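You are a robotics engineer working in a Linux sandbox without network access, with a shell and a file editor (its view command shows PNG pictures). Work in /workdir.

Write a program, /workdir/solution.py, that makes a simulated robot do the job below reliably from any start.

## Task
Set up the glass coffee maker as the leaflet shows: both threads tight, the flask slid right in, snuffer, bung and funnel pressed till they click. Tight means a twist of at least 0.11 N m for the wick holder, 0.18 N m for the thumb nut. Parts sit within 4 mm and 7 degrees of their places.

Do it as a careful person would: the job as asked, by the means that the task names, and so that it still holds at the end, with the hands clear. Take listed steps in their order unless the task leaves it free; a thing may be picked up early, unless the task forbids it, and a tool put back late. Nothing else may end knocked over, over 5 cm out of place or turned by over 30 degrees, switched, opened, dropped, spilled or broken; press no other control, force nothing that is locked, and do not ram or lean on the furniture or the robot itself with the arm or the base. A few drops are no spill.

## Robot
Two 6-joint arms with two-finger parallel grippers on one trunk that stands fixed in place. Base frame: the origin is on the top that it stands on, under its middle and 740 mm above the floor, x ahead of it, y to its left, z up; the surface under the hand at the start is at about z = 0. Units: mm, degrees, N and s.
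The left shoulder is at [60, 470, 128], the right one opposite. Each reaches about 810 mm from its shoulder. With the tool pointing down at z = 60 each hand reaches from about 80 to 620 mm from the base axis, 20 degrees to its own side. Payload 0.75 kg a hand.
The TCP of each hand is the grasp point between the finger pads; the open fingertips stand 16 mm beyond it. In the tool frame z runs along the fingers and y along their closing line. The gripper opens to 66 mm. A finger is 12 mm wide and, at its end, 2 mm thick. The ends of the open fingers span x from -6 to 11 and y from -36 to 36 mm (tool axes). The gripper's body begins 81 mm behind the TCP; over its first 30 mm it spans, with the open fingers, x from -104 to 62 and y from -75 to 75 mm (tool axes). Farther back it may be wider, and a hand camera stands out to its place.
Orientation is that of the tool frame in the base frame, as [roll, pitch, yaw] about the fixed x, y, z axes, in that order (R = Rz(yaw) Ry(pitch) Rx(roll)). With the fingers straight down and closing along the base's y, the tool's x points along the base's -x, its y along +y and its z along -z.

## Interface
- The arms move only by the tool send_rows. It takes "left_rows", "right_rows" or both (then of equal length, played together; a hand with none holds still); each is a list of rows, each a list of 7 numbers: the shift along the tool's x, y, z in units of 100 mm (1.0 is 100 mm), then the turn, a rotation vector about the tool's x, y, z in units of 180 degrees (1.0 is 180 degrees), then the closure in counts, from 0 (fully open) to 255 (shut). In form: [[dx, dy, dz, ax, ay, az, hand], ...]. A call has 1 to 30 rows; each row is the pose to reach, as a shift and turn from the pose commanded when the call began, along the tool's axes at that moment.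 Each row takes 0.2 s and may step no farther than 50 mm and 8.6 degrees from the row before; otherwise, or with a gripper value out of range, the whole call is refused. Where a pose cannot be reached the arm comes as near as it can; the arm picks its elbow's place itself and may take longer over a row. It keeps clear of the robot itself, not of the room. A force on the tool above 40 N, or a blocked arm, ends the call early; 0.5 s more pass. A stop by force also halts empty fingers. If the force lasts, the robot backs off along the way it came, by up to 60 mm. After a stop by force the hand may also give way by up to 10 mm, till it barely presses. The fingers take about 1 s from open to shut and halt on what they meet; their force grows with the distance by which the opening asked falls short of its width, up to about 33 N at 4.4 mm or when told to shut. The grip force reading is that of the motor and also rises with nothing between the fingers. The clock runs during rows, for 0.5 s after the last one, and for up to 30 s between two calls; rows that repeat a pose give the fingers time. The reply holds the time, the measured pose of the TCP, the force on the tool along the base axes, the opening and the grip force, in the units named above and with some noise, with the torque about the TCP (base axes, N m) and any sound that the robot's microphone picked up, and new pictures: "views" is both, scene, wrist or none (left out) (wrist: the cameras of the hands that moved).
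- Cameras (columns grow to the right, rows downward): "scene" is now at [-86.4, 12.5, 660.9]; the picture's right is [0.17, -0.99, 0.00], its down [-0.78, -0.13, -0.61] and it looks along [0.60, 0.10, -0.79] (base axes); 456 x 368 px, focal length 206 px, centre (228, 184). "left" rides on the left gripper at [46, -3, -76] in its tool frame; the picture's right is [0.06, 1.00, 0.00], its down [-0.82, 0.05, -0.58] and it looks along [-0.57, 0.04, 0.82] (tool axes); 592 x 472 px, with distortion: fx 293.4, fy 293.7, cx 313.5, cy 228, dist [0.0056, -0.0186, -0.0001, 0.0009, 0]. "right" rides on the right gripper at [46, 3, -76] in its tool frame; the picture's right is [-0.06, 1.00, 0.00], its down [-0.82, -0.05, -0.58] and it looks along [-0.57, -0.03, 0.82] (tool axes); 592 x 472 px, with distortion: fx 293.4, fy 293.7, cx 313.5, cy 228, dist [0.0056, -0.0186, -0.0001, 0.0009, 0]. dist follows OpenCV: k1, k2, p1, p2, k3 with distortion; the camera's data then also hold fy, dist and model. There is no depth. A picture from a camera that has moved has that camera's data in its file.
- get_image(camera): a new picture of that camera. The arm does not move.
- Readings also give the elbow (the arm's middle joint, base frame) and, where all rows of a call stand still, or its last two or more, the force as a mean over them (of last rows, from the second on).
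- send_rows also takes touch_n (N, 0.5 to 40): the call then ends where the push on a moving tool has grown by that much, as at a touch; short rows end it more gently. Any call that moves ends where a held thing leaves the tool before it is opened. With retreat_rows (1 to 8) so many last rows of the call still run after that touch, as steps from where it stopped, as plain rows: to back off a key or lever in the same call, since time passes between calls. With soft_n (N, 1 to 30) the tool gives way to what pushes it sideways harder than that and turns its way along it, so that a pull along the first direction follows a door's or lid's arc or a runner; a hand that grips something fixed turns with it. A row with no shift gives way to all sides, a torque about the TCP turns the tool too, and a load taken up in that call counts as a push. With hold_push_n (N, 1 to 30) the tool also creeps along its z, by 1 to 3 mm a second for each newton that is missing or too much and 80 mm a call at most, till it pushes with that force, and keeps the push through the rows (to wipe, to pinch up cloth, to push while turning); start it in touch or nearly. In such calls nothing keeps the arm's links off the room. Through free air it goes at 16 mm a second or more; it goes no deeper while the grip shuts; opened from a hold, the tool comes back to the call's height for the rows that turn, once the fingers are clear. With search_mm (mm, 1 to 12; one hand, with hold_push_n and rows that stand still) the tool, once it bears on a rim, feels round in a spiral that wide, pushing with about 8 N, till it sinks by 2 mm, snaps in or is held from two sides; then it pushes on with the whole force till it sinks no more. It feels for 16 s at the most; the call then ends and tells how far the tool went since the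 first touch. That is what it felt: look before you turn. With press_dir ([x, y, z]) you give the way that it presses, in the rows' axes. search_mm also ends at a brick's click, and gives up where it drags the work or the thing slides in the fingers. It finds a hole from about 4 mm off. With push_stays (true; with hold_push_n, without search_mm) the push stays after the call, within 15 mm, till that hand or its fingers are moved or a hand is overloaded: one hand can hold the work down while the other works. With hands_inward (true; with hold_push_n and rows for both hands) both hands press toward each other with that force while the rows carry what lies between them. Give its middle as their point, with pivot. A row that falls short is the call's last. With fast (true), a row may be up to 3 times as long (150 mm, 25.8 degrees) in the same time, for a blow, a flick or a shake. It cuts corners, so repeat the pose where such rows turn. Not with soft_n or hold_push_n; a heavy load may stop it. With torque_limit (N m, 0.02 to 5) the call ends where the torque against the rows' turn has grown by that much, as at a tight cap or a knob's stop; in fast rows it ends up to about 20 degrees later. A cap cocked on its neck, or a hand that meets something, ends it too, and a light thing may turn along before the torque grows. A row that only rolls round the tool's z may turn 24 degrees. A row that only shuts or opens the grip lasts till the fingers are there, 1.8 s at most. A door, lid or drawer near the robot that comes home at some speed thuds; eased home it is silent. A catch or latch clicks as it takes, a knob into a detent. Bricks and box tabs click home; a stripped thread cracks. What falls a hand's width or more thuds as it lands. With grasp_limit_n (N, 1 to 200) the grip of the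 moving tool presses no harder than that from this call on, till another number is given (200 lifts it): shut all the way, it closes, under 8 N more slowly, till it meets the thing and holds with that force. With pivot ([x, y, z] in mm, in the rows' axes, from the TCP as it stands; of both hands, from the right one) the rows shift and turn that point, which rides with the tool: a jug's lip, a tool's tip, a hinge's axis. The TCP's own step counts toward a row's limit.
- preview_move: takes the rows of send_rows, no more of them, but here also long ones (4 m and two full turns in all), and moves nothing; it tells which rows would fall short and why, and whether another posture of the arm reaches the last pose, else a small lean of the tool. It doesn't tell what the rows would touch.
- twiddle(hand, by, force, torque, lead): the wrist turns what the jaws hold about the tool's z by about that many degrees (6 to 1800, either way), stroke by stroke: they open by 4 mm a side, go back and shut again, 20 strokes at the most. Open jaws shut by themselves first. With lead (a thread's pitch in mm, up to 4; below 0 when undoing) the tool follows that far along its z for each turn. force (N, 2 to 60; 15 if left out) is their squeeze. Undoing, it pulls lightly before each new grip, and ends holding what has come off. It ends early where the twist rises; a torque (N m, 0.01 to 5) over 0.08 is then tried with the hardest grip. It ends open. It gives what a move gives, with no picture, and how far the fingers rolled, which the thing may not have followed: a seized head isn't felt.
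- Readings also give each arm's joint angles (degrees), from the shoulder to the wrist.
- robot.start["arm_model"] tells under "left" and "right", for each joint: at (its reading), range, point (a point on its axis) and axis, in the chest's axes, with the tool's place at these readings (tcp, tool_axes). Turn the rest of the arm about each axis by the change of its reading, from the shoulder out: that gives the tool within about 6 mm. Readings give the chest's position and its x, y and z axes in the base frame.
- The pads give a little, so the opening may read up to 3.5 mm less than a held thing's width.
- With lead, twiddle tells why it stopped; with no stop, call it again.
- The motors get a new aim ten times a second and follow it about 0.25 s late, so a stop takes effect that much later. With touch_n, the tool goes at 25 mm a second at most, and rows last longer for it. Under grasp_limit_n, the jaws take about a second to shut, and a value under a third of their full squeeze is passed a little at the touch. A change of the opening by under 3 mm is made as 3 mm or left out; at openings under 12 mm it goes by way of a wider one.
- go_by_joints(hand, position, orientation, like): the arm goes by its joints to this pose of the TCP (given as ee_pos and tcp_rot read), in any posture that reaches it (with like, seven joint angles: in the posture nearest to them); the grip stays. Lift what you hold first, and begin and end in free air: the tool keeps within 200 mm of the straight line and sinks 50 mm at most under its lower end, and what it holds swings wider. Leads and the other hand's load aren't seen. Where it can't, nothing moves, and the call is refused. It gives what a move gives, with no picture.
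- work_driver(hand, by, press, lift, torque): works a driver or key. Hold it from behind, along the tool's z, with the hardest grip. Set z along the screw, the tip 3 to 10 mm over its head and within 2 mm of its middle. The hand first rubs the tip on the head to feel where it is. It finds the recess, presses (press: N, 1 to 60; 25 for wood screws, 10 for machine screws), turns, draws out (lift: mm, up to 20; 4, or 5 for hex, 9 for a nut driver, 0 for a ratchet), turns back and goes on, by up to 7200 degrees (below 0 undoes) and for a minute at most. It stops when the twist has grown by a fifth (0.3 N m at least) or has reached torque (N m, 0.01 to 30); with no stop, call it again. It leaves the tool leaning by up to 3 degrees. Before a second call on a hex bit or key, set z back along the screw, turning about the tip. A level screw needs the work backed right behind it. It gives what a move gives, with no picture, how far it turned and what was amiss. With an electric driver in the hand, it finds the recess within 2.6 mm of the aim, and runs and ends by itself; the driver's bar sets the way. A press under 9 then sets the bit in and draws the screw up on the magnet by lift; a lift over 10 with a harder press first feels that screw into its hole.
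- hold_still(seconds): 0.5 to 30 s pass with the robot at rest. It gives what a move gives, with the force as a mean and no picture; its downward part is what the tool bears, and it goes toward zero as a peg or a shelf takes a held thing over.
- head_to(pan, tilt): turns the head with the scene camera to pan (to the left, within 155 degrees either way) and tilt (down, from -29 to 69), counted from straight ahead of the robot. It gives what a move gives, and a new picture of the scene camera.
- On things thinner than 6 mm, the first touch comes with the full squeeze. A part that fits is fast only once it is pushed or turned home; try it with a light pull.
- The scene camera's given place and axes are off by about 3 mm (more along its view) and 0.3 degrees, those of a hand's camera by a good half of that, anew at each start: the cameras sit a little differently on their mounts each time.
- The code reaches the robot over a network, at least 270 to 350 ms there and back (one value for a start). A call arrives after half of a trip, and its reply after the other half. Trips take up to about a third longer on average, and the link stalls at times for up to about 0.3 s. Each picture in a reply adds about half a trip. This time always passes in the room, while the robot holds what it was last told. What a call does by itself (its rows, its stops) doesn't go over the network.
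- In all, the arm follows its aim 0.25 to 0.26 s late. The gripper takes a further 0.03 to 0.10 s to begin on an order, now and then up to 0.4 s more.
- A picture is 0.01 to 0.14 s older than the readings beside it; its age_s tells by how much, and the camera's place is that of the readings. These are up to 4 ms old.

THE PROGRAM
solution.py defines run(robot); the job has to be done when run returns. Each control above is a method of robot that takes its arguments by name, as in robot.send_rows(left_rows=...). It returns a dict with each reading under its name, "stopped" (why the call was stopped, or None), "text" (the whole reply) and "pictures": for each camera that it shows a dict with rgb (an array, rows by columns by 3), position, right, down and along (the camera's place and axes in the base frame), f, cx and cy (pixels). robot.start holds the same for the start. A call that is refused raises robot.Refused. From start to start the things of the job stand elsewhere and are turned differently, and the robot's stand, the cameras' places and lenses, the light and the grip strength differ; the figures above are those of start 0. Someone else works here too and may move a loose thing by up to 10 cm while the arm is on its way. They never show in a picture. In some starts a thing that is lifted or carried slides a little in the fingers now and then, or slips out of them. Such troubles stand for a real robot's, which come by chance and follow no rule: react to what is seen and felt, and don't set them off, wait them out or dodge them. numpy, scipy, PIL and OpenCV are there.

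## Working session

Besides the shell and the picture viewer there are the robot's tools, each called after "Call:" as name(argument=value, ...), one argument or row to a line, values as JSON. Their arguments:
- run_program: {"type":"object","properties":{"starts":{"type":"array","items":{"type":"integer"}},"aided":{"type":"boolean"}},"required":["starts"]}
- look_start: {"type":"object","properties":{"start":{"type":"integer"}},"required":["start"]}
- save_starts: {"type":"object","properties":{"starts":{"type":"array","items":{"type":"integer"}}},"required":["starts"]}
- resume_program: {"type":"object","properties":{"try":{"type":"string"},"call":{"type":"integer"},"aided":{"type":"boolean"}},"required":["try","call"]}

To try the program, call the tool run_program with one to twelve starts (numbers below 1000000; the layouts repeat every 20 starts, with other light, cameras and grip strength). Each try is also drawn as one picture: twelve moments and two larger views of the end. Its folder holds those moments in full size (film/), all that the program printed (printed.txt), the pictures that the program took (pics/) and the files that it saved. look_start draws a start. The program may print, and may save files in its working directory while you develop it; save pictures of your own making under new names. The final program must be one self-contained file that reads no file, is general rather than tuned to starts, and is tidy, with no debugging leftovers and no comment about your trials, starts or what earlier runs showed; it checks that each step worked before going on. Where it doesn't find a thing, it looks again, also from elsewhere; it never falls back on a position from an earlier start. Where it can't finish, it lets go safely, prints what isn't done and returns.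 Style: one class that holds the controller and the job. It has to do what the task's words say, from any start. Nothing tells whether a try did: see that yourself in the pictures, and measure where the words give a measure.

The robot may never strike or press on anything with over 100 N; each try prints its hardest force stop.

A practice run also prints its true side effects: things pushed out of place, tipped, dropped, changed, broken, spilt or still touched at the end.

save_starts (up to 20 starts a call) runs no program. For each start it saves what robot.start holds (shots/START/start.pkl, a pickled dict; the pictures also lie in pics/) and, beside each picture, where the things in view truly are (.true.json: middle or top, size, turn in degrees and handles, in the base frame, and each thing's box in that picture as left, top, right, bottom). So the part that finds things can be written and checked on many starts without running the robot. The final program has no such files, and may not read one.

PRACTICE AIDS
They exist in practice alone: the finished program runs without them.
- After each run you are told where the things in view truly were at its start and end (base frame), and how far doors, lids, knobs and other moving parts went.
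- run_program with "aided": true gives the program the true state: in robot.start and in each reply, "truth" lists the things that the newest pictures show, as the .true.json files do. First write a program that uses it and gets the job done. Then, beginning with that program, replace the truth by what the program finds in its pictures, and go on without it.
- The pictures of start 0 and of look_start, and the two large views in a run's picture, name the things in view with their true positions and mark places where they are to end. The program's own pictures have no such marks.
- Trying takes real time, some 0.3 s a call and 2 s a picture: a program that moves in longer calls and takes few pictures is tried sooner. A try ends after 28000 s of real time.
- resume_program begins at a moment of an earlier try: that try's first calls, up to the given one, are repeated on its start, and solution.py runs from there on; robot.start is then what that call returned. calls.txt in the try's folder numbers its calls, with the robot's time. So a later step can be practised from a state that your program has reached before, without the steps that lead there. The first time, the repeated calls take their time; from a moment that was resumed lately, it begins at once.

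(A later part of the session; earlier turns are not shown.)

```bash
cd /workdir; cat src/c_vision.py src/d_task.py
```

```text
# --------------------------------------------------------------- pictures

# Colours as logarithms of green, red over green and green over blue, less those of the table's wood.
PAINTS = {
    "table": [(0, 0, 0), (-0.25, 0.02, 0.04)],
    "wood": [(-0.1, 0, -0.02), (-0.45, 0.08, 0.08)],
    "steel": [(0.15, -0.18, -0.36), (-0.25, -0.15, -0.3), (-0.55, -0.04, -0.12)],
    "white": [(0.2, -0.18, -0.33), (-0.1, -0.12, -0.22)],
    "dark": [(-0.65, -0.16, -0.34), (-1.0, -0.12, -0.28), (-0.9, -0.02, -0.08), (-1.4, -0.08, -0.22)],
    "glass": [(-0.22, -0.1, -0.1)],
    "brass": [(-0.45, 0.05, 0.26), (-0.7, 0.1, 0.45), (-0.8, 0.18, 0.55), (-0.15, 0.0, 0.2), (0.3, -0.18, -0.2)],
    "copper": [(-0.3, 0.22, -0.02), (-0.7, 0.28, 0.08), (-1.0, 0.4, 0.28), (-1.1, 0.25, 0.05)],
    "red": [(-0.5, 0.42, -0.2), (-0.9, 0.55, -0.12), (-1.3, 0.6, -0.1)],
}
PAINT_SPREAD = np.array([0.22, 0.05, 0.1], np.float32)
TO_HUES = np.array([[0, 1, 0], [1, -1, 0], [0, 1, -1]], np.float32)
UNCOVERED = 1e4
FINGERTIP_LINES = [((-1.5, 33, 16), (10.2, 0, 0)), ((-1.5, 33, 16), (-4.3, 0, -25)), ((8.8, 34, 16), (5.9, 7.1, -25))]


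def lens_pose(picture):
    pose = shift(picture["position"])
    pose[:3, :3] = Rotation.from_matrix(np.array([picture[axis] for axis in ("right", "down", "along")]).T).as_matrix()
    return pose


def view_of(camera, picture):
    """A picture with its colours and edge directions worked out."""
    sharp = cv2.GaussianBlur(picture["rgb"].astype(np.float32), (0, 0), 0.7)
    tone = np.log(sharp + 25)
    across, down = (cv2.Sobel(tone, cv2.CV_32F, *order) / 8 for order in ((1, 0), (0, 1)))
    grain = np.dstack([(across ** 2 - down ** 2).sum(2), 2 * (across * down).sum(2)])
    grain /= (norm(grain) + 0.03 ** 2)[..., None]
    return SimpleNamespace(
        camera=camera, sharp=sharp, hues=tone @ TO_HUES.T, paints={},
        grain=cv2.GaussianBlur(grain, (0, 0), 0.8).view(np.complex64)[..., 0],
        focal=np.array([picture["f"], picture.get("fy", picture["f"])]), centre=(picture["cx"], picture["cy"]),
        bend=picture.get("dist", np.zeros(5)), cover=np.full(sharp.shape[:2], UNCOVERED, np.float32), wood=None)


def project(view, points):
    """The pixels of points that are given in the camera's frame."""
    depth = np.maximum(points[..., 2], 1)
    x, y = points[..., 0] / depth, points[..., 1] / depth
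    k1, k2, p1, p2, _ = view.bend
    square = np.minimum(x * x + y * y, 2.2)
    swell = 1 + square * (k1 + square * k2) + 2 * (p1 * np.clip(y, -2, 2) + p2 * np.clip(x, -2, 2))
    return np.stack([x * swell + p2 * square, y * swell + p1 * square], -1) * view.focal + view.centre


def cells_of(view, points):
    """Row and column of each point, and whether it shows there, in front of the robot."""
    rows, columns = view.cover.shape
    pixels = np.clip(project(view, points) + 0.5, 0, [columns - 1, rows - 1]).astype(int)
    cells = pixels[..., 1], pixels[..., 0]
    return cells, view.cover[cells] > points[..., 2]


def cover_with(view, pieces, balls, blur):
    """Note at each pixel how near the robot comes, from convex pieces and balls in the camera's frame."""
    balls = balls[balls[:, 2] > balls[:, 3] + 5]
    ring = np.array(arc(0, 0, 1, 0, 360, 13))
    toward = unit(balls[:, :3])
    right = unit(np.cross(toward, [0, 1, 0.01]))
    hoops = balls[:, None, :3] + balls[:, 3, None, None] * (ring @ np.stack([right, np.cross(toward, right)], 1))
    shapes = [(piece[:, 2].mean() - 4, piece) for piece in pieces if piece[:, 2].max() > 5]
    for depth, corners in sorted(shapes + list(zip(balls[:, 2] - balls[:, 3], hoops)), key=lambda shape: -shape[0]):
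        pixels = np.clip(project(view, corners), -9000, 9000).round().astype(np.int32)
        cv2.fillConvexPoly(view.cover, cv2.convexHull(pixels), float(depth))
    view.cover[[0, -1]] = view.cover[:, [0, -1]] = -UNCOVERED
    view.cover = cv2.erode(view.cover, cv2.getStructuringElement(cv2.MORPH_ELLIPSE, (2 * blur + 1,) * 2))


def likeness(view, paint):
    """For each pixel, how sure it is that it shows this paint."""
    if paint not in view.paints:
        scaled = (view.hues - view.wood) / PAINT_SPREAD

        def near(colours):
            return sum(np.exp(-0.5 * cv2.transform((scaled - np.float32(colour) / PAINT_SPREAD) ** 2, np.ones((1, 3))))
                       for colour in colours)
        own = near(PAINTS[paint])
        view.paints[paint] = own / (own + 0.03 + (paint not in ("table", "wood")) * 2 * near(PAINTS["table"]))
    return view.paints[paint]


def colour_match(view, spots, paints):
    """How well spots in the camera's frame show their paints; those out of sight count for nothing."""
    (rows, columns), shown = cells_of(view, spots)
    total = 0
    for paint in set(paints):
        own = paints == paint
        total = total + ((likeness(view, paint)[rows[..., own], columns[..., own]] - 0.3) * shown[..., own]).sum(-1)
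    return total / max(len(paints), 1)


def evidence(view, model, poses):
    """How strongly the picture speaks for each of some poses of a model."""
    across = (poses[:, 0, :3] + 1j * poses[:, 1, :3]) @ model.normals.T
    cells, shown = cells_of(view, carry(poses, model.points))
    edges = (((view.grain[cells] * across.conj() / across).real - 0.2) * shown).sum(-1) / max(len(model.points), 8)
    return 50 * edges + 25 * colour_match(view, carry(poses, model.spots), model.paints)


def search(view, model, prior, spread, random):
    """The pose near a prior that the picture speaks for best, by rounds of trying many and keeping the best."""
    values, vectors = np.linalg.eigh(spread)
    root = vectors * np.sqrt(np.maximum(values, 0))
    pixels = project(view, carry(prior @ nudge(np.vstack([np.zeros(6), root.T])), model.points))
    sways = np.median(norm(pixels[1:] - pixels[0]), 1)
    tried = np.zeros((1, 6))
    width = 1.3
    while width * norm(sways) > 0.9:
        count = int(np.clip(12 * (width * norm(sways)) ** 1.5, 100, 1500))
        tried = np.vstack([tried, tried[random.integers(len(tried), size=count)]
                           + random.normal(size=(count, 6)) * width])
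        scores = evidence(view, model, prior @ nudge(tried @ root.T)) - 0.5 * norm(tried) ** 2
        tried = tried[np.argsort(-scores)[:count // 50 + 2]]
        width *= 0.4
    return prior @ nudge(root @ tried[0])


def find_edges(view, pixels, across, reach):
    """Along the line through each pixel, the offset of the likeliest edge and its contrast."""
    offsets = np.arange(-reach - 1, reach + 1.01, 0.5)
    lines = pixels[:, None] + offsets[:, None] * across[:, None]
    profile = sum(cv2.remap(view.sharp, np.float32(lines + aside * across[:, None, ::-1] * [-1, 1]), None,
                            cv2.INTER_CUBIC, borderMode=cv2.BORDER_REPLICATE) for aside in (-1, 0, 1)) / 3
    slope = norm(profile[:, 2:] - profile[:, :-2])
    before, at, after = slope[:, :-2], slope[:, 1:-1], slope[:, 2:]
    contrast = at / (profile[:, 2:-2].mean(2) + 25) * (at > before) * (at >= after)
    best = np.arange(len(pixels)), (contrast / (contrast + 0.05) * np.exp(-(offsets[2:-2] / reach) ** 2)).argmax(1)
    refinement = np.clip((before - after)[best] / np.minimum((before - 2 * at + after)[best], -1e-6), -1, 1) / 4
    return offsets[2:-2][best[1]] + refinement, contrast[best]


def snap(view, model, pose, prior, spread):
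    """Lay a model's edges onto the picture's; gives the pose, what the picture tells of it and how well it fits."""
    for reach in (4, 3, 2):
        points, normals = carry(pose, model.points), model.normals @ pose[:3, :3].T
        cells, shown = cells_of(view, points)
        across = unit(normals[:, :2])
        offsets, contrast = find_edges(view, project(view, points), across, reach)
        slope = np.c_[model.normals, np.radians(np.cross(model.points, model.normals))]
        slope *= (view.focal[0] / np.maximum(points[:, 2] * norm(normals[:, :2]), 1))[:, None]
        strayed, step = six_of(inv(prior) @ pose), np.zeros(6)
        for _ in range(4):
            misses = offsets - slope @ step
            fitting = shown * contrast ** 2 / (contrast ** 2 + 0.035 ** 2) / (1 + (misses / (0.35 * reach)) ** 2)
            grasp = slope.T @ (slope * fitting[:, None])
            pull = slope.T @ (fitting * offsets)
            step = spread @ np.linalg.solve(np.eye(6) + grasp @ spread, pull + grasp @ strayed) - strayed
        pose = pose @ nudge(step)
    return SimpleNamespace(pose=pose, weight=grasp, pull=pull - grasp @ step, shown=shown.sum(),
                           fit=fitting.sum() / max(shown.sum(), 1))


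def fingertip_model(eye):
    """The outline of the open fingers' ends, as seen from a point."""
    starts, ways = np.moveaxis(np.vstack([FINGERTIP_LINES, np.multiply(FINGERTIP_LINES, [1, -1, 1])]), 1, 0)
    points = (starts + np.linspace(0.1, 0.9, 16)[:, None, None] * ways).reshape(-1, 3)
    return SimpleNamespace(points=points, normals=unit(np.cross(np.tile(ways, (16, 1)), points - eye)),
                           spots=np.zeros((0, 3)), paints=np.array([]))


def plan_points(pitch=5.0):
    """A grid on the table's plane, all round the robot."""
    return np.mgrid[-700:701:pitch, -400:801:pitch, :1].transpose(1, 2, 3, 0)[:, :, 0, [1, 0, 2]]


def prism(corners, apex=(0, 0, 1e9)):
    """The planes (outward normal, offset) that rise from round some points of the table, straight up or to an apex."""
    corners = cv2.convexHull(np.float32(corners)[:, :2].copy())[:, 0].astype(float)
    corners = np.c_[corners, np.zeros(len(corners))]
    normals = unit(np.cross(np.roll(corners, -1, 0) - corners, apex - corners))
    return np.c_[normals, (normals * corners).sum(1)]


def beyond(planes, points):
    """How far points lie outside a convex body."""
    return (points @ planes[:, :3].T - planes[:, 3]).max(-1)


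# --------------------------------------------------------------- the task

# What a part goes on, its pose there, how far above that it begins to enter, the height and width at which it is
# gripped, and the light push under which it goes in. Threaded parts are given where they rest on the start of their threads.
Step = namedtuple("Step", "base seat entry grip width push")
STEPS = {
    BURNER: Step(STAND, shift(0, 0, 6), 6, 17, 52, 3),
    WICK: Step(BURNER, shift(0, 0, 30.5), 5.5, 12.5, 30.6, 3),
    SNUFFER: Step(WICK, shift(0, 0, 14.8), 12.2, 13, 18, 3),
    BRACKET: Step(STAND, POST @ shift(0, 0, 176), 31, 12, 23.2, 4),
    NUT: Step(STAND, POST @ shift(0, 0, 201.7), 5.3, 16, 27.6, 3),
    FLASK: Step(BRACKET, shift(72, 0, -100), 4, 121.5, 51.8, 1.5),
    BUNG: Step(FLASK, shift(0, 0, 113.7), 12.3, 25, 42, 3),
    FUNNEL: Step(BUNG, shift(0, 0, -88.3), 112, 212, 2.5, 3),
    ROD: Step(FUNNEL, shift(0, 0, 90), 127, 110, 13, 1),
    LID: Step(FUNNEL, shift(0, 0, 211.7), 5.5, 28, 20.4, 1),
}
CLICKING = {SNUFFER: 24, BUNG: 28, FUNNEL: 30}

# Degrees till a thread seats, mm a turn, N m a degree from there on, the twist to reach and the push while turning.
Thread = namedtuple("Thread", "run pitch stiffness twist push")
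THREADS = {WICK: Thread(720, 2, 0.007, 0.16, 17), NUT: Thread(2160, 1, 0.013, 0.29, 3)}

# How far things may give way, along and about their own axes, when something is fitted onto them.
PLAY = {STAND: (2, 2, 0, 0, 0, 1.5), BURNER: (0.7, 0.7, 0, 0, 0, 0), BRACKET: (0.2, 0.2, 0, 0.3, 0.5, 0.7),
        FLASK: (1.5, 1.5, 0.2, 1, 1, 0)}
RIM, NECK = 32.5, 105


def approach(name):
    """A part's way to its seat, as offsets from there; it is lined up at the second and let go by the last."""
    if name == FLASK:
        return np.array([(85, 0, 4), (55, 0, 4), (-1.5, 0, 4), (-1.5, 0, -1.5)])
    entry = STEPS[name].entry
    return np.outer([entry + (25 if entry < 100 else 15), entry + 4, 24 if name == ROD else -1.5], UP)


def loose_gap(name):
    return max(STEPS[name].width + 11, 24)


def backed(pose, mm):
    """A tool pose drawn back and up."""
    return shift(np.multiply.outer(mm, UP / 2)) @ pose @ shift(np.multiply.outer(mm, -UP / 2))


def nose(name):
    """The point of a part that has to find its way in."""
    return UP * NECK * (name == FLASK)


def grasp_of(name, heading, tilt, aside=0):
    """The tool's pose in a part's frame; the pads rise with the tilt, so that the fingers reach no lower."""
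    angle = np.radians(np.abs(tilt))
    height = STEPS[name].grip + np.maximum(8 * np.cos(angle) + 6 * np.sin(angle) - 8, 0) * (name != FUNNEL)
    return spin(Z, heading) @ hand_pose(np.stack(np.broadcast_arrays(0, aside, height), -1), 0, tilt)


def grasps_of(name):
    """Kinds of grasp with their drawbacks; in each, the tool's poses that differ by a turn about the part's axis."""
    headings = np.arange(0, 360, 15)
    if name == FUNNEL:
        return [(abs(tilt - 50) / 2, grasp_of(name, headings, tilt, aside))
                for tilt in (40, 45, 50, 55, 60) for aside in (-RIM, RIM)]
    turns = [[0], [180]] if name == BRACKET else [headings]
    return [(max(tilt / 4, -tilt / 2), grasp_of(name, turn, tilt)) for tilt in (-30, -20, -10, 0, 10, 20, 30, 40, 45, 50, 55, 60) for turn in turns]
```

```bash
cd /workdir; cat src/e_world.py
```

```text
# ---------------------------------------------------------- what is where

LENS = {"left": "left camera", "right": "right camera", "scene": "scene camera"}
FOOT = {hand: hand + " shoulder" for hand in HANDS}
SLOTS = ([(hand, kind) for hand in HANDS for kind in ("offset", "flex", "drift")]
         + [*LENS.values(), *FOOT.values(), *THINGS])
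SLOT = {name: slice(6 * index, 6 * index + 6) for index, name in enumerate(SLOTS)}
PROBES = np.vstack([np.zeros(6 * len(SLOTS)), PROBE * np.eye(6 * len(SLOTS))])
JOINT_DOUBTS = {"offset": (1.2, 1.2, 1.2, 3, 3, 3), "flex": (0, 0.03, 0.03, 0.15, 0.25, 0),
                "drift": (0.07, 0.07, 0.07, 0.15, 0.15, 0.2)}
USUAL_FLEX = np.array([0, -0.03, -0.035, -0.19, -0.3, 0])
LEAFLET_TOP, OVERHANG = (0, 0, 1, 275), 35
ANCHORS = {STAND: ((0, 0, 6), "steel"), BURNER: ((0, 0, 20), "copper"), WICK: ((0, 0, 10), "brass"),
           SNUFFER: ((0, 0, 14), "steel"), BRACKET: ((0, 0, 14), "dark"), NUT: ((0, 0, 16), "brass"),
           FLASK: ((0, 0, 36), "glass"), BUNG: ((0, 0, 18), "red"), FUNNEL: ((0, 0, 160), "glass"),
           ROD: ((0, 0, 48), "white"), LID: ((0, 0, 10), "dark"), FULL_RACK: ((-30, 0, 150), "glass")}
LEAST_FIT = {FLASK: 0.45, FUNNEL: 0.4, RACK: 0.37, FULL_RACK: 0.35}
PLAIN_FIT, SURE = 0.57, 13
NOWHERE = shift(0, 0, -5000)
SIGHT_STEPS = np.r_[1.5, 2.5, np.arange(4, 30, 2), np.arange(30, 300, 4)]


def reach_for(view, name):
    """How far off a camera can tell a thing from others."""
    return 380 if GIRTH[name] < 16 else view.reach


class CoffeeMakerJob:
    """Keeps track of arms and parts in one Kalman filter, moves the arms and does the job."""

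    def __init__(self, robot):
        self.robot = robot
        self.random = np.random.default_rng(0)
        self.shoulder = {hand: np.array(robot.start["arm_model"][hand]["point"][1]) + robot.start["chest position"]
                         for hand in HANDS}
        self.read_tool, self.joints, self.gap = {}, {}, {}
        self.order, self.slack = dict.fromkeys(HANDS, 0), {}
        self.opening = {hand: WIDEST for hand in HANDS}
        self.parent, self.base, self.wood = {}, {}, {}
        self.lost = set(THINGS).difference(IN_RACK)
        self.sides = (-560, 560)
        self.table = prism([(x, y) for x in (-50, 380) for y in (-340, 340)])
        self.leaflet = np.vstack([self.table + [0, 0, 0, 20], LEAFLET_TOP])  # till it is found it may be anywhere
        self.daring, self.heard = 0, ""
        self.turned, self.tightness = dict.fromkeys(THREADS, 0), dict.fromkeys(THREADS, 0)
        self.bias = np.zeros(6 * len(SLOTS))
        self.doubt = np.zeros((len(self.bias),) * 2)
        self.read(robot.start)
        for hand in HANDS:
            self.resync(hand)
            self.put(FOOT[hand], None, shift(self.shoulder[hand]), (2, 2, 2, 0.15, 0.15, 0))
            self.put(LENS[hand], hand, inv(self.read_tool[hand]) @ lens_pose(robot.start["pictures"][hand]),
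                     (1.8, 1.8, 2.5, 0.18, 0.18, 0.18))
            self.bias[SLOT[hand, "flex"]] = USUAL_FLEX
            for kind, doubts in JOINT_DOUBTS.items():
                self.doubt[SLOT[hand, kind], SLOT[hand, kind]] = np.diag(np.square(doubts))
        for name in THINGS:
            self.put(name, RACK if name in IN_RACK else None, IN_RACK.get(name, NOWHERE), (1, 1, 0.5, 0.7, 0.7, 0))

    # ------------------------------------------------------------- filter

    def put(self, name, parent, pose, doubts):
        """Place a thing anew, with these standard deviations along and about its own axes."""
        self.parent[name], self.base[name] = parent, pose
        self.doubt[SLOT[name]] = self.doubt[:, SLOT[name]] = 0
        self.loosen(name, doubts)

    def loosen(self, name, doubts, frame=np.eye(4)):
        """Allow that a thing has moved, along and about the axes of a frame that is given in its own."""
        self.doubt[SLOT[name], SLOT[name]] += scatter(doubts, frame)

    def forget_drift(self, hand, turned):
        """What is known of an arm's small local errors fades as it moves."""
        slot, kept = SLOT[hand, "drift"], np.exp(-np.abs(turned * JOINT_EFFORT).sum() / 50)
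        self.bias[slot] *= kept
        self.doubt[slot] *= kept
        self.doubt[:, slot] *= kept
        self.doubt[slot, slot] += (1 - kept ** 2) * np.diag(np.square(JOINT_DOUBTS["drift"]))

    def true_links(self, hand, joints, errors=PROBES[0]):
        offset, flex, drift = ((self.bias + errors)[..., SLOT[hand, kind]] for kind in JOINT_DOUBTS)
        frames = links(np.zeros(3), joints + offset + drift + flex * own_weight(joints))
        return self.pose(FOOT[hand], errors)[..., None, :, :] @ frames

    def tool_at(self, hand, joints):
        return self.true_links(hand, joints)[..., 6, :, :]

    def solve(self, hand, pose):
        """The joint readings at which the tool truly has a pose."""
        offset, flex, drift = (self.bias[SLOT[hand, kind]] for kind in JOINT_DOUBTS)
        joints = inverse(np.zeros(3), inv(self.base[FOOT[hand]]) @ pose) - offset - drift
        return joints - flex * own_weight(joints)

    def pose(self, name, errors=PROBES[0]):
        if name is None:
            return np.eye(4)
        if name in HANDS:
            return self.true_links(name, self.joints[name], errors)[..., 6, :, :]
        own = self.base[name] if errors.ndim == 1 else self.base[name] @ nudge(errors[:, SLOT[name]])
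        return self.pose(self.parent[name], errors) @ own

    def within(self, frame, name):
        return inv(self.pose(frame)) @ self.pose(name)

    def relation(self, frame, name, errors=0):
        """A thing's pose in a frame, and how that varies with all that is in doubt."""
        poses = inv(self.pose(frame, PROBES + errors)) @ self.pose(name, PROBES + errors)
        return poses[0], six_of(inv(poses[0]) @ poses[1:]).T / PROBE

    def attach(self, name, parent):
        """From now on a thing moves with another."""
        self.base[name], slope = self.relation(parent, name)
        self.parent[name] = parent
        self.doubt[SLOT[name]] = slope @ self.doubt
        self.doubt[:, SLOT[name]] = self.doubt @ slope.T

    def learn(self, frame, name, pose, weight, pull=np.zeros(6), noise=np.zeros((6, 6))):
        """Take in that a thing has about this pose in a frame; weight and pull are those of the measurement's cost."""
        errors = 0 * self.bias
        for _ in range(3):
            expected, slope = self.relation(frame, name, errors)
            gain = self.doubt @ slope.T @ inv(np.eye(6) + weight @ (slope @ self.doubt @ slope.T + noise))
            errors = gain @ (pull + weight @ (six_of(inv(expected) @ pose) + slope @ errors))
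        self.doubt -= gain @ weight @ slope @ self.doubt
        self.doubt = (self.doubt + self.doubt.T) / 2
        self.bias += errors
        for thing in self.base:
            self.base[thing] = self.base[thing] @ nudge(errors[SLOT[thing]])
            self.bias[SLOT[thing]] = 0

    def pin(self, name, parent, pose, doubts):
        """Take in that a thing rests on another with this pose."""
        self.attach(name, parent)
        self.learn(parent, name, pose, np.diag(1 / np.square(doubts)))

    def known(self, name):
        return not any(name in self.family(lost) for lost in self.lost)

    def held(self, hand):
        return next((name for name in THINGS if self.parent.get(name) == hand), None)

    def family(self, name):
        """A part and all that sits on it."""
        return [name] + [member for child in THINGS if self.parent.get(child) == name for member in self.family(child)]

    # ------------------------------------------------------------- seeing

    def view(self, camera, picture=None):
        """A picture, with the robot marked in it and the colour of the table's wood."""
        view = view_of(LENS[camera], picture or self.robot.get_image(camera=camera)["pictures"][camera])
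        into = inv(self.pose(view.camera))
        pieces, balls = [], [FIXED_BALLS]
        for hand in HANDS:
            pieces += list(carry(into @ self.pose(hand), finger_slices(self.gap[hand])))
            balls += [np.column_stack(self.limbs(hand, self.joints[hand]))] * (hand != camera)
        balls = np.vstack(balls)
        cover_with(view, pieces, np.c_[carry(into, balls[:, :3]), balls[:, 3]], 2 if camera == "scene" else 4)
        points = plan_points().reshape(-1, 3)
        points = points[beyond(self.table, points) < 0]
        cells, shown = cells_of(view, carry(into, points))
        hues = view.hues[cells][shown]
        woody = hues[(hues[:, 1] > 0.08) & (hues[:, 1] < 0.35) & (hues[:, 2] > 0.22)]
        if len(woody) > max(300, len(hues) / 3) or not self.wood:
            self.wood[camera] = np.median(woody, 0)
        view.wood = self.wood.get(camera, self.wood.get("scene"))
        view.reach = 1100 if camera == "scene" else 520
        return view

    def squash(self, name):
        """The linear map by which the fingers flatten the rubber bung, in its own axes."""
        hand = self.parent.get(name)
        if name != BUNG or hand not in HANDS:
            return np.eye(3)
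        across = self.within(name, hand)[:3, 1]
        return np.eye(3) - np.outer(across, across) * max(1 - (self.gap[hand] + 1) / STEPS[name].width, 0)

    def model(self, view, name, pose, others=(), count=400):
        """The edges and the painted spots of a thing that a camera sees when the thing has this pose before it."""
        squash = self.squash(name)
        eye = inv(squash) @ inv(pose)[:3, 3]
        step = max(2.5 * norm(eye - HULLS[name]).min() / view.focal[0], 0.8)
        points, normals = contour(SHAPES[name], eye, min(step, GIRTH[name] / 3))
        spots, outward, paints = skin(name, 4)
        front = np.flatnonzero((outward * unit(eye - spots)).sum(1) > 0.3)
        opaque = [[body for body in shape if body.paint != "glass"] for shape in (SHAPES[name], *others)]

        def in_sight(points, most):
            pixels = project(view, carry(pose, points))
            chosen = np.flatnonzero((np.abs(pixels - view.centre) < np.add(view.centre, 60)).all(1))
            chosen = self.random.permutation(chosen)[:2 * most]
            ways = eye - points[chosen]
            rays = points[chosen, None] + unit(ways)[:, None] * np.minimum(SIGHT_STEPS, norm(ways)[:, None])[..., None]
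            free = np.ones(len(chosen), bool)
            for shape in opaque:
                free[free] = distance_to(shape, rays[free]).min(1) > -0.5
            return chosen[free][:most]

        edges, painted = in_sight(points, count), front[in_sight(spots[front], 20 + count // 5)]
        return SimpleNamespace(points=points[edges] @ squash, normals=unit(normals[edges] @ inv(squash)),
                               spots=spots[painted] @ squash, paints=paints[painted])

    def fit_fingers(self, hand):
        """Find how a hand's camera sits, from where it sees the open fingers."""
        view = self.view(hand)
        view.cover[1:-1, 1:-1] = UNCOVERED
        prior, slope = self.relation(view.camera, hand)
        model, spread = fingertip_model(inv(prior)[:3, 3]), slope @ self.doubt @ slope.T
        fit = snap(view, model, search(view, model, prior, spread, self.random), prior, spread)
        if fit.fit > 0.7:
            self.learn(view.camera, hand, fit.pose, fit.weight, fit.pull, scatter((0.3, 0.2, 0.5, 0.2, 0.2, 0.2)))

    def sight(self, view, name):
        """Seek a thing in a picture near where it is thought to be and learn from it; None if that is unclear."""
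        prior, slope = self.relation(view.camera, name)
        others = [placed(SHAPES[other], self.within(name, other)) for other in THINGS if other != name
                  and norm(self.within(name, other)[:3, 3]) < BULK[name] + BULK[other] + 80]
        model = self.model(view, name, prior, others)
        if cells_of(view, carry(prior, model.points))[1].sum() < 24:
            return None
        middle = model.points.mean(0)
        ray, size = middle - inv(prior)[:3, 3], np.sqrt(np.mean(norm(model.points - middle) ** 2))
        slip = 0.12 + 0.15 * norm(ray) / view.focal[0]
        noise = scatter(slip * np.array([1, 1, norm(ray) / size, 80 / size, 80 / size, 60 / size]), facing(middle, ray))
        spread = slope @ self.doubt @ slope.T + noise
        pose = search(view, model, prior, spread, self.random)
        model = self.model(view, name, pose, others)
        if len(model.points) < 24:
            return None
        fit = snap(view, model, pose, prior, spread)
        self.last = fit, model, evidence(view, model, fit.pose[None])[0], prior, spread
        if fit.shown < 24 or fit.fit < 0.8 * LEAST_FIT.get(name, PLAIN_FIT):
            return False if fit.fit < 0.35 else None
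        self.learn(view.camera, name, fit.pose, fit.weight, fit.pull, noise)
        return True

    def look(self, camera):
        """Take a picture, sight what it should show and seek in it what is missing."""
        view = self.view(camera)
        hulls = {name: carry(self.within(view.camera, name), HULLS[name]) for name in THINGS}
        share = {name: (cells_of(view, hull)[1] & (norm(hull) < view.reach)).mean() for name, hull in hulls.items()}
        names = sorted(filter(share.get, share), key=lambda name: -share[name] * BULK[name] / norm(hulls[name]).mean())
        before, trials = (self.bias, self.doubt, self.base), []
        for first in range(min(len(names), 3) or 1):
            self.bias, self.doubt, self.base = (store.copy() for store in before)
            verdicts = {name: self.sight(view, name) for name in names[first:] + names[:first]}
            seen = [name for name in verdicts if verdicts[name]]
            absent = [name for name in verdicts if verdicts[name] is False and share[name] > 0.7]
            trials.append((seen, absent, self.bias, self.doubt, self.base))
            if len(absent) < max(len(seen), 1):  # else the first may have been moved and misled the rest
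                break
        view.seen, absent, self.bias, self.doubt, self.base = max(trials, key=lambda trial: len(trial[0]))
        self.lost = self.lost.union(name for name in absent if self.parent[name] is None).difference(view.seen)
        view.seen += self.find(view)
        return view

    def survey_table(self, view):
        """Find the table's edges, square to the robot, and the leaflet, the one big thing on it."""
        points = plan_points()
        xs, ys = points[0, :, 0], points[:, 0, 1]
        cells, shown = cells_of(view, carry(inv(self.pose(view.camera)), points))
        light, red, yellow = np.moveaxis((view.hues - view.wood)[cells], -1, 0)
        pale = shown & (yellow + 0.15 * np.clip(light, -0.7, 0.3) < -0.19)
        wood, ahead = shown & ~pale & (red > -0.12), (xs > 200) & (xs < 380)
        self.sides = ys[wood[:, ahead].sum(1) > 0.6 * shown[:, ahead].sum(1)][[0, -1]]
        seen = wood.sum(0) > 30
        tones = np.interp(xs, xs[seen], np.ma.median(np.ma.array(light - 2 * red, mask=~wood), 0)[seen])
        steps = np.convolve(np.pad(tones, 8, "edge"), np.sign(np.arange(-8, 9)) / 8, "valid")
        edges = [xs[(sense * steps * beside).argmax()] if (sense * steps * beside).max() > 0.2 else end
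                 for sense, beside, end in ((-1, xs < -30, xs[0]), (1, xs > 250, xs[-1]))]
        self.table = prism([(x, y) for x in edges for y in self.sides])
        pale = np.uint8(pale & (beyond(self.table, points) < -10))
        pales, woods = (cv2.blur(np.float32(mask), (29, 29)) for mask in (pale, wood))
        near = cv2.dilate(np.uint8((pales > 0.2) & (pales > 5 * woods)), np.ones((37, 37)))
        hidden = points[cv2.morphologyEx(pale & near, cv2.MORPH_OPEN, np.ones((6, 6))) > 0]
        self.leaflet = np.array([(0, 0, 1, NOWHERE[2, 3])])
        if len(hidden):
            self.leaflet = np.vstack([prism(hidden), LEAFLET_TOP])
        if len(hidden) and beyond(self.table, hidden).max() < -25 < hidden[:, 0].min():  # seen whole, it ends at the farthest sightline
            eye = self.pose(view.camera)[:3, 3]
            slopes = prism(cv2.boxPoints(cv2.minAreaRect(np.float32(hidden[:, :2]))), eye)
            self.leaflet = np.vstack([self.leaflet, slopes[(slopes[:, :3] @ (hidden.mean(0) - eye * [1, 1, 0])).argmax()]])

    def table_points(self, pitch):
        """A grid over the table, without the leaflet's place."""
        grid = plan_points(pitch).reshape(-1, 3)
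        return grid[(beyond(self.table, grid) < 0) & (beyond(self.leaflet, grid) > 10)]

    def candidates(self, view, name, reach, rests=(np.eye(4),)):
        """The likeliest places of a thing on the table, each with its evidence."""
        into = inv(self.pose(view.camera))
        pitch = np.clip(GIRTH[name] / 5, 2.5, 6)
        grid = self.table_points(pitch)
        grid = grid[norm(carry(into, grid)) < reach]
        anchor, paint = ANCHORS[name]
        telling = cv2.GaussianBlur(likeness(view, paint), (0, 0), 0.8)
        poses = []
        for rest in rests:
            turns = spin(Z, np.arange(0, 360, 10 if name in ANGULAR or lean_of(rest) % 180 > 1 else 360)) @ rest
            cells, shown = cells_of(view, carry(into, grid + moved(rest, anchor) * UP))
            likely = grid[shown & (telling[cells] > 0.08)]
            likely = self.random.permutation(likely)[:60000 // len(turns)]
            poses += [shift(likely - moved(turn, anchor) * [1, 1, 0]) @ turn for turn in turns]
        poses = np.vstack(poses)
        if not len(poses):
            return []
        eyes = inv(into @ poses)[:, :3, 3]
        aspects = np.unique(np.round(unit(eyes) * 3), axis=0, return_inverse=True)[1].ravel()
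        scores, found = np.zeros(len(poses)), []
        for aspect in set(aspects):
            own = np.flatnonzero(aspects == aspect)
            model = self.model(view, name, into @ poses[own[norm(eyes[own] - eyes[own].mean(0)).argmin()]], count=50)
            scores[own] = np.concatenate([evidence(view, model, into @ poses[own[first:first + 2000]])
                                          for first in range(0, len(own), 2000)])
        while len(found) < 8 and scores.max(initial=0) > 0:
            pose = poses[scores.argmax()]
            alike = np.abs(poses[:, :3, :3] - pose[:3, :3]).max((1, 2)) < 0.3
            scores[alike & (norm(moved(poses, anchor) - moved(pose, anchor)) < 0.2 * GIRTH[name] + 12)] = 0
            found.append(self.judge(view, name, pose, pitch))
        return found

    def judge(self, view, name, pose, doubt):
        """How sure it is that a thing lies on the table near a pose, and its best pose there."""
        camera, frame = self.pose(view.camera), inv(pose) @ shift(pose[:3, 3])
        yaw = 6 if name in ANGULAR or lean_of(pose) % 180 > 1 else 0
        prior, spread = inv(camera) @ pose, scatter([doubt, doubt, 1, 0, 0, yaw], frame)
        model = self.model(view, name, prior, count=200)
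        if len(model.points) < 8:
            return 0, pose
        fit = snap(view, model, search(view, model, prior, spread, self.random), prior, spread)
        sureness = evidence(view, model, fit.pose[None])[0] * fit.fit * (fit.fit > LEAST_FIT.get(name, PLAIN_FIT))
        return sureness * (2 if name == FULL_RACK else 1), camera @ fit.pose

    def blot(self, view, names):
        """Let the patches of a picture that known things explain count for nothing else."""
        for name in names:
            pose = self.within(view.camera, name)
            pixels = project(view, carry(pose, SKINS[name])).round().astype(int)
            for pixel in pixels[(np.abs(pixels) < 1000).all(1)]:
                cv2.circle(view.cover, pixel.tolist(), int(2.5 * view.focal[0] / norm(pose[:3, 3])) + 1, 0, -1)

    def find(self, view):
        """Place those missing things that a picture shows on the table, the surest first; gives their names."""
        self.blot(view, filter(self.known, THINGS) if self.lost else ())
        finds, found = [], []
        for name in filter(self.lost.__contains__, THINGS):
            shape = FULL_RACK if name == RACK else name
            finds += [(score, name, shape, pose) for score, pose in self.candidates(view, shape, reach_for(view, name))
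                      if score > SURE]
        while finds:
            _, name, _, pose = max(finds, key=lambda find: find[0])
            self.put(name, view.camera, inv(self.pose(view.camera)) @ pose, (3, 3, 3, 1, 1, 3 * (name in ANGULAR)))
            self.pin(name, None, shift(-pose[2, 3] * UP) @ pose, (np.inf, np.inf, 0.3, 0.2, 0.2, np.inf))
            self.lost.remove(name)
            found += [member for member in self.family(name) if self.sight(view, member)]
            self.blot(view, self.family(name))
            finds = [(self.judge(view, shape, at, 1)[0] if norm((at - pose)[:2, 3]) < 250 else score, other, shape, at)
                     for score, other, shape, at in finds if other != name]
            finds = [find for find in finds if find[0] > SURE]
        return found
```

```bash
cd /workdir; cat src/f_motion.py src/g_survey.py
```

```text
    # ------------------------------------------------------------- moving

    def read(self, reply):
        self.reply = reply
        self.heard += "".join(line for line in reply["text"].splitlines() if "heard" in line)
        for hand in HANDS:
            pose = shift(reply[hand + "_ee_pos"])
            pose[:3, :3] = Rotation.from_euler("xyz", reply[hand + "_tcp_rot"], degrees=True).as_matrix()
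            joints = inverse(self.shoulder[hand], pose)
            self.forget_drift(hand, joints - self.joints.get(hand, joints))
            self.read_tool[hand], self.joints[hand], self.gap[hand] = pose, joints, reply[hand + "_finger_gap"]

    def resync(self, hand, trust=1.0):
        """Take the arm to be at rest and unloaded, so that its reading tells its order."""
        told = self.joints[hand] - SAG * own_weight(self.joints[hand])
        self.order[hand], self.slack[hand] = trust * told + (1 - trust) * self.order[hand], np.zeros(6)

    def send(self, hand, orders, **options):
        """Play joint orders as rows; true if they ran to their end."""
        ends = np.vstack([self.order[hand], orders])
        tools = links(self.shoulder[hand], ends)[:, 6]
        steps = six_of(inv(tools[:-1]) @ tools[1:])
        counts = np.maximum(norm(steps[:, :3]) / 42, norm(steps[:, 3:]) / 7.5).astype(int) + 1
        orders = np.vstack([np.linspace(a, b, count + 1)[1:] for a, b, count in zip(ends, ends[1:], counts)])
        closure = round(255 * (1 - self.opening[hand] / WIDEST))
        for first in range(0, len(orders), 30):
            batch = np.vstack([self.order[hand], orders[first:first + 30]])
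            poses = links(self.shoulder[hand], batch)[:, 6]
            steps = six_of(inv(poses[0]) @ poses[1:]) / np.repeat([100, 180], 3)
            self.read(self.robot.send_rows(**{hand + "_rows": [[*step, closure] for step in steps.tolist()]}, **options))
            self.order[hand] = batch[-1]
            halted = self.reply["stopped"] or "out of reach" in self.reply["text"]
            if halted:
                self.resync(hand)
            self.mind_load(hand)
            if halted:
                return False
        return True

    def mind_load(self, hand):
        """Notice when the fingers have shut on nothing."""
        name = self.held(hand)
        if name and self.gap[hand] < 1:
            self.put(name, None, shift(self.pose(name)[:3, 3] * [1, 1, 0]), np.zeros(6))
            self.lost.add(name)
            raise RuntimeError(f"the {name} slipped out of the fingers")

    def grip(self, hand, opening):
        opening = min(opening, WIDEST)
        if opening != self.opening[hand]:
            self.opening[hand] = opening
            self.send(hand, self.order[hand][None])

    def orders_for(self, hand, path):
        """The orders that make the joints' readings go on from the first of a path despite friction and sag."""
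        at, orders = path[0], []
        for joints, drag in zip(path[1:], friction(path[1:])):
            moving = np.abs(joints - at) > 0.04
            self.slack[hand] = np.where(moving, drag * np.sign(joints - at), self.slack[hand])
            at = np.where(moving, joints, at)
            orders.append(at + self.slack[hand])
        return np.array(orders) - SAG * own_weight(path[1:])

    def drive(self, hand, path):
        """Follow a path of joint readings through free air, and ease off at its end so that the arm does not creep."""
        orders = self.orders_for(hand, np.vstack([self.joints[hand], path]))
        if not self.send(hand, np.vstack([orders, orders[[-1, -1, -1]], orders[-1] - self.slack[hand]])):
            raise RuntimeError(f"the {hand} arm was stopped: {self.reply['stopped'] or 'out of reach'}")
        self.resync(hand, 0.6)

    def glide(self, hand, goal, step=8.0):
        """Go straight to a pose."""
        self.drive(hand, self.solve(hand, line(self.pose(hand), goal, step, 3)))

    def inch(self, hand, goal, tip, force=None):
        """Take a short step, in which stiff joints with little to do leave it to the wrist to place the tip.

        With a force the tip may bear on something; without, what the step misses by is made up for in the next.
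        """
        joints, frames = self.joints[hand], self.true_links(hand, self.joints[hand])
        origin, axes = np.hsplit(twists(frames), 2)
        effects = np.hstack([np.radians(origin + np.cross(axes, moved(frames[6], tip))), axes]).T
        turn = self.solve(hand, goal) - joints
        busy = np.abs(turn) >= LEAST_TURN
        target = joints + np.linalg.pinv(effects * busy) @ effects @ turn
        self.slack[hand] = self.slack[hand] * busy
        orders = self.orders_for(hand, np.array([joints, target, target]))
        if not self.send(hand, orders + (0 if force is None else self.bearing(hand, joints, force, tip))):
            raise RuntimeError(f"the {hand} arm was stopped: {self.reply['stopped'] or 'out of reach'}")
        if force is None:
            self.order[hand] = self.order[hand] + 0.4 * (self.joints[hand] - target)

    def feed(self, hand, goal, onward, tip=PAD[:3, 3], push=None, stride=2.4):
        """Steer a point of the tool along a line to its goal, through free air or as far as a push takes it.

        Gives how far it fell short.
        """
        def remaining():
            return (moved(goal, tip) - moved(self.pose(hand), tip)) @ onward

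        whole, force, stalls = remaining(), 0, 0
        for _ in range(int(whole / stride) + (3 if push is None else 10)):
            left = remaining()
            if left < 0.9 or stalls == 2:
                break
            step = left / max(round(left / (stride if whole - left < 20 or left < 12 else 6)), 1)
            self.inch(hand, shift((step - left) * onward) @ goal, tip, push and force * onward)
            lag = step - left + remaining()
            if push:
                stalls = (stalls + 1) * (force == push and step - lag < 0.4)
                force = np.clip(force + 0.8 * lag, 0, push)
        return remaining()

    def settle(self, hand, goal, within=1.2):
        """Bring the pads to a pose that they are near."""
        for _ in range(3):
            if norm((goal @ PAD - self.pose(hand) @ PAD)[:3, 3]) > within:
                self.inch(hand, goal, PAD[:3, 3])

    def bearing(self, hand, joints, force, tip=PAD[:3, 3]):
        """What to add to the joints' orders so that a point of the tool exerts a force."""
        frames = self.true_links(hand, joints)
        return COMPLIANCE * joint_torques(frames, moved(frames[..., 6, :, :], tip), force)

    def press(self, hand, force, tip=PAD[:3, 3], correction=0):
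        """Make a point of the tool exert a force from where it is, and no other."""
        joints = self.joints[hand]
        load = self.bearing(hand, joints, force, tip)
        self.slack[hand] = friction(joints) * np.sign(load) * (np.abs(load) > norm(force) / 100)
        order = joints + correction + load + self.slack[hand] - SAG * own_weight(joints)
        self.send(hand, np.linspace(self.order[hand], order, 4)[[1, 2, 3, 3]])

    def follow(self, hand, way):
        """Go along a charted way, slowly at both ends."""
        dense = np.vstack([way[:1]] + [np.linspace(a, b, 41)[1:] for a, b in zip(way, way[1:])])
        tools = unchart(self.shoulder[hand], dense)
        path, steps = self.solve(hand, tools), six_of(inv(tools[:-1]) @ tools[1:])
        effort = np.max([norm(steps[:, :3]) / 30, norm(steps[:, 3:]) / 6, np.abs(np.diff(path, axis=0)).max(1) / 7], 0)
        gone = np.r_[0, np.cumsum(effort + 1e-9)]
        count = int(gone[-1]) + 4
        pace = np.minimum(np.minimum(np.arange(1, count + 1) / 2, np.arange(count, 0, -1) / 4), 1)
        marks = np.cumsum(pace) / pace.sum() * gone[-1]
        self.drive(hand, np.stack([np.interp(marks, gone, angles) for angles in path.T], -1))

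    def route(self, hand, goal, margin=18.0):
        """Charted corners of a short, clear way to a pose, or None: trees grow from both ends till they meet."""
        shoulder = self.shoulder[hand]
        ends = np.array([chart(shoulder, self.pose(hand)), chart(shoulder, goal)])

        def rooms(charted):
            joints = self.solve(hand, unchart(shoulder, charted))
            return np.minimum(self.clearance(hand, joints).min(1), margin + 4 * joint_room(joints))

        at_ends = rooms(ends)

        def clear(starts, stops):
            """The margin may dwindle toward an end that lies close to something."""
            verdicts = np.ones(len(starts), bool)
            for spacing in (70, 10):
                legs = [np.linspace(a, b, int(norm((b - a) * CHART_SCALE) / spacing) + 3)
                        for a, b in zip(starts[verdicts], stops[verdicts])]
                if legs:
                    path = np.vstack(legs)
                    needed = (at_ends[:, None] - 1 + 0.15 * cdist(ends * CHART_SCALE, path * CHART_SCALE)).min(0)
                    verdicts[verdicts] = np.logical_and.reduceat(rooms(path) >= np.minimum(margin, needed),
                                                                 np.cumsum([0] + [len(leg) for leg in legs[:-1]]))
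            return verdicts

        trees, tried = ([ends[:1]], [ends[1:]]), set()
        for attempt in range(14):
            tips = [np.array([way[-1] for way in tree]) for tree in trees]
            lengths = [np.array([norm(np.diff(way, axis=0) * CHART_SCALE).sum() for way in tree]) for tree in trees]
            cost = cdist(tips[0] * CHART_SCALE, tips[1] * CHART_SCALE) + lengths[0][:, None] + lengths[1]
            cost *= self.random.uniform(1, 1 + attempt / 8, cost.shape)
            pairs = [pair for pair in zip(*np.unravel_index(cost.argsort(None), cost.shape)) if pair not in tried][:24]
            tried.update(pairs)
            first, second = np.array(pairs, int).reshape(-1, 2).T
            for index in np.flatnonzero(clear(tips[0][first], tips[1][second])):
                way, kept = np.vstack([trees[0][first[index]], trees[1][second[index]][::-1]]), [0]
                while kept[-1] < len(way) - 1:
                    later = np.arange(kept[-1] + 1, len(way))
                    kept.append(later[clear(way[[kept[-1]] * len(later)], way[later])].max(initial=later[0]))
                return way[kept]
            for tree, own, others in zip(trees, tips, tips[::-1]):
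                roots = self.random.integers(len(tree), size=16)
                shoots = own[roots] + ((self.random.normal(size=(16, 6)) * [6, 50, 50, 15, 0, 0] + [0, 0, 90, 0, 0, 0])
                                       * self.random.uniform(0, 1.4, (16, 1)))
                shoots += (self.random.choice(others, 16) - shoots) * self.random.uniform(0, 1, (16, 6)) ** 4
                if not self.held(hand) or attempt > 6:
                    shoots[:, 5] += self.random.normal(size=16) * 15
                tree += [np.vstack([tree[root], shoot])
                         for root, shoot, fine in zip(roots, shoots, clear(own[roots], shoots)) if fine]
        return None

    def limbs(self, hand, joints, riders=np.zeros((0, 4))):
        """Centres and radii of balls that cover an arm and its hand, and of those that ride on the tool."""
        frames, balls = self.true_links(hand, joints), np.vstack([HAND_BALLS, riders])
        arm = np.stack([moved(frames[..., link, :, :], centre) for link, centre, _ in ARM_BALLS], -2)
        return (np.concatenate([arm, carry(frames[..., 6, :, :], balls[:, :3])], -2),
                np.r_[[radius for _, _, radius in ARM_BALLS], balls[:, 3]])

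    def riders(self, hand, gap=None, ignore=()):
        """Balls that cover the fingers and what they hold."""
        load = [carry(self.within(hand, name), HULLS[name]) for name in self.family(hand)[1:] if name not in ignore]
        return np.vstack([finger_balls(self.gap[hand] if gap is None else gap)]
                         + [np.c_[points, np.ones(len(points))] for points in load])

    def clearance(self, hand, joints, riders=None, ignore=(), partner=None):
        """For each posture and ball of an arm, its room from anything else; the bulky balls keep more.

        The other arm is taken in the postures given as partner, else as it stands.
        """
        centres, radii = self.limbs(hand, joints, self.riders(hand) if riders is None else riders)
        radii[:ARM_END] += 8
        radii[ARM_END:HAND_END] += 2
        inside = np.minimum(centres[..., 1] - self.sides[0], self.sides[1] - centres[..., 1]) + OVERHANG + 8
        room = np.minimum(centres[..., 2], inside) - radii
        things = [(SHAPES[name], self.pose(name), BULK[name], 0) for name in THINGS
                  if name not in (*ignore, *self.family(hand))]
        things += [(TRUNK, np.eye(4), 700, 0)]
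        things += [(ARM_BASE, shift(self.shoulder[side] * [1, 1, 0]), 200, ARM_END * (side == hand)) for side in HANDS]
        for solids, pose, size, first in things:
            near = norm(centres - pose[:3, 3]) < size + radii + 30
            near[:, :first] = False
            gaps = distance_to(solids, carry(inv(pose), centres[near])) - radii[np.nonzero(near)[1]]
            room[near] = np.minimum(room[near], gaps)
        room = np.minimum(room, beyond(self.leaflet, centres) - radii - 10)
        body, upper = slice(ARM_END, HAND_END), slice(0, ARM_END - 6, 2)
        own = norm(centres[:, body, None] - centres[:, None, upper]) - radii[upper]
        room[:, body] = np.minimum(room[:, body], own.min(-1) - radii[body] + 10)
        for posture in [self.joints[OTHER[hand]]] if partner is None else partner:
            others, sizes = self.limbs(OTHER[hand], posture, finger_balls(self.gap[OTHER[hand]]))
            near = norm(centres[..., None, :] - others[[6, 14, ARM_END + 3]]).min(-1) < 280
            apart = (cdist(centres[near], others) - sizes).min(-1) - radii[np.nonzero(near)[1]] - 8
            room[near] = np.minimum(room[near], apart)
        return room

    def trouble(self, hand, poses, **surroundings):
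        """For each row of tool poses, how near its worst one comes to a joint's end or to anything else."""
        joints = self.solve(hand, poses)
        slack = joint_room(joints).min(1)
        costs = np.where(slack > 0, 15 * np.exp(-np.abs(slack) / 3), np.inf)
        for first in range(0, (slack > 0).sum(), 50):
            rows = np.flatnonzero(slack > 0)[first:first + 50]
            room = self.clearance(hand, joints[rows].reshape(-1, 6), **surroundings)
            room[:, HAND_END:] += 5 * (room[:, HAND_END:] > 0)
            room = room.reshape(len(rows), -1)
            costs[rows] += np.where(room.min(1) > 0, np.sqrt((3000 * np.exp(-np.abs(room) / 2.5)).sum(1)), np.inf)
        return costs

    def go_to_best(self, hand, poses, costs):
        """Travel to the cheapest of some poses that a way leads to; gives its index."""
        costs = costs + self.random.normal(size=len(costs)) * self.daring
        for _ in range(4):
            best = costs.argmin()
            if costs[best] == np.inf:
                break
            way = self.route(hand, poses[best])
            if way is not None:
                self.follow(hand, way)
                return best
            costs[norm(six_of(inv(poses[best]) @ poses) * [1, 1, 1, 3, 3, 3]) < 90] = np.inf
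        raise RuntimeError(f"no clear way for the {hand} arm")

    # ---------------------------------------------------------- searching

    def park(self, hand):
        """Raise a hand over its own side of the table."""
        inward = -np.sign(self.shoulder[hand][1])
        poses = unchart(self.shoulder[hand], np.array([(inward * azimuth, radius, 280, 0, 0, 20)
                                                       for azimuth in (10, 30) for radius in (330, 400)]))
        if norm(self.pose(hand)[:3, 3] - poses[:, :3, 3]).min() > 40:
            self.go_to_best(hand, poses, self.trouble(hand, poses[:, None]) + np.arange(len(poses)))

    def peer(self, hand, point, distance, elevation, across=np.zeros(3), partner=None):
        """Give a hand's camera a free view of a point from about this far and high, and across a direction."""
        headings, tilts = np.mgrid[-180:180:15, -45:76:10].reshape(2, -1)
        lens, poses, costs = self.base[LENS[hand]], [], []
        for stretch in (1, 1.25, 1.6):
            sightline = carry(lens, np.outer(np.linspace(0, stretch * distance, 21), unit(np.array([0, -0.28, 1]))))
            tools = shift(point) @ spin(Z, headings) @ spin(Y, 180 - tilts) @ shift(-sightline[-1])
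            rays = unit(moved(tools, lens[:3, 3]) - point)
            riders = np.vstack([self.riders(hand), np.c_[sightline[2:15], np.zeros(13)]])
            poses.append(tools)
            costs.append(self.trouble(hand, tools[:, None], riders=riders, partner=partner) + 30 * (stretch - 1)
                         + np.abs(np.degrees(np.arcsin(rays[:, 2])) - elevation) / 3 + 25 * (rays @ across) ** 2
                         + norm((self.solve(hand, tools) - self.joints[hand]) * JOINT_EFFORT) / 30)
        self.go_to_best(hand, np.vstack(poses), np.concatenate(costs))
        return self.look(hand)

    def overlook(self, point):
        """Look down at a point of the table with the nearer hand, from above any tall thing that is missing."""
        hand = "left" if point[1] > 0 else "right"
        self.park(OTHER[hand])
        self.grip(hand, WIDEST)
        return self.peer(hand, point, 380 if self.lost & {STAND, FLASK, RACK} else 280, 70)

    def seek(self, name):
        """Make sure that a thing's place is known: try where it was, what the head sees, then all of the table."""
        if self.known(name):
            return
        root = next(lost for lost in self.lost if name in self.family(lost))
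        spots = [self.pose(root)[:3, 3]] * bool(self.pose(root)[2, 3] > -100)
        for hand in HANDS:
            self.park(hand)
        view = self.look("scene")
        guesses = self.candidates(view, FULL_RACK if root == RACK else root, view.reach)
        spots += [pose[:3, 3] * [1, 1, 0] for _, pose in sorted(guesses, key=lambda guess: -guess[0])[:3]]
        sweep = self.table_points(60)
        sweep = sweep[np.min([norm(sweep - shoulder * [1, 1, 0]) for shoulder in self.shoulder.values()], 0) > 130]
        spots = np.array(spots + sorted(sweep, key=lambda spot: norm(spot - (spots or sweep)[0]))).reshape(-1, 3)
        while len(spots) and not self.known(name):
            spot, spots = spots[0], spots[1:]
            with suppress(RuntimeError):
                view = self.overlook(spot)
                ahead = carry(inv(self.pose(view.camera)), spots[:, None] + 25 * np.vstack([np.eye(3), -np.eye(2, 3)]))
                spots = spots[~(cells_of(view, ahead)[1] & (norm(ahead) < reach_for(view, root))).all(1)]
        if not self.known(name):
            raise RuntimeError(f"the {name} is nowhere to be seen")

    def begin(self):
        """Survey the table, and let both hands' cameras find how their arms truly stand."""
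        self.read(self.robot.head_to(pan=0, tilt=66))
        self.put(LENS["scene"], None, lens_pose(self.reply["pictures"]["scene"]), (3, 3, 5, 0.3, 0.3, 0.3))
        for hand in HANDS:
            self.park(hand)
        view = self.view("scene")
        self.survey_table(view)
        self.find(view)
        for hand in HANDS:
            self.fit_fingers(hand)
        self.seek(STAND)
        for hand in HANDS:
            self.park(OTHER[hand])
            self.peer(hand, self.pose(STAND)[:3, 3], 380, 60)
        for name in (RACK, FLASK):
            self.seek(name)
```

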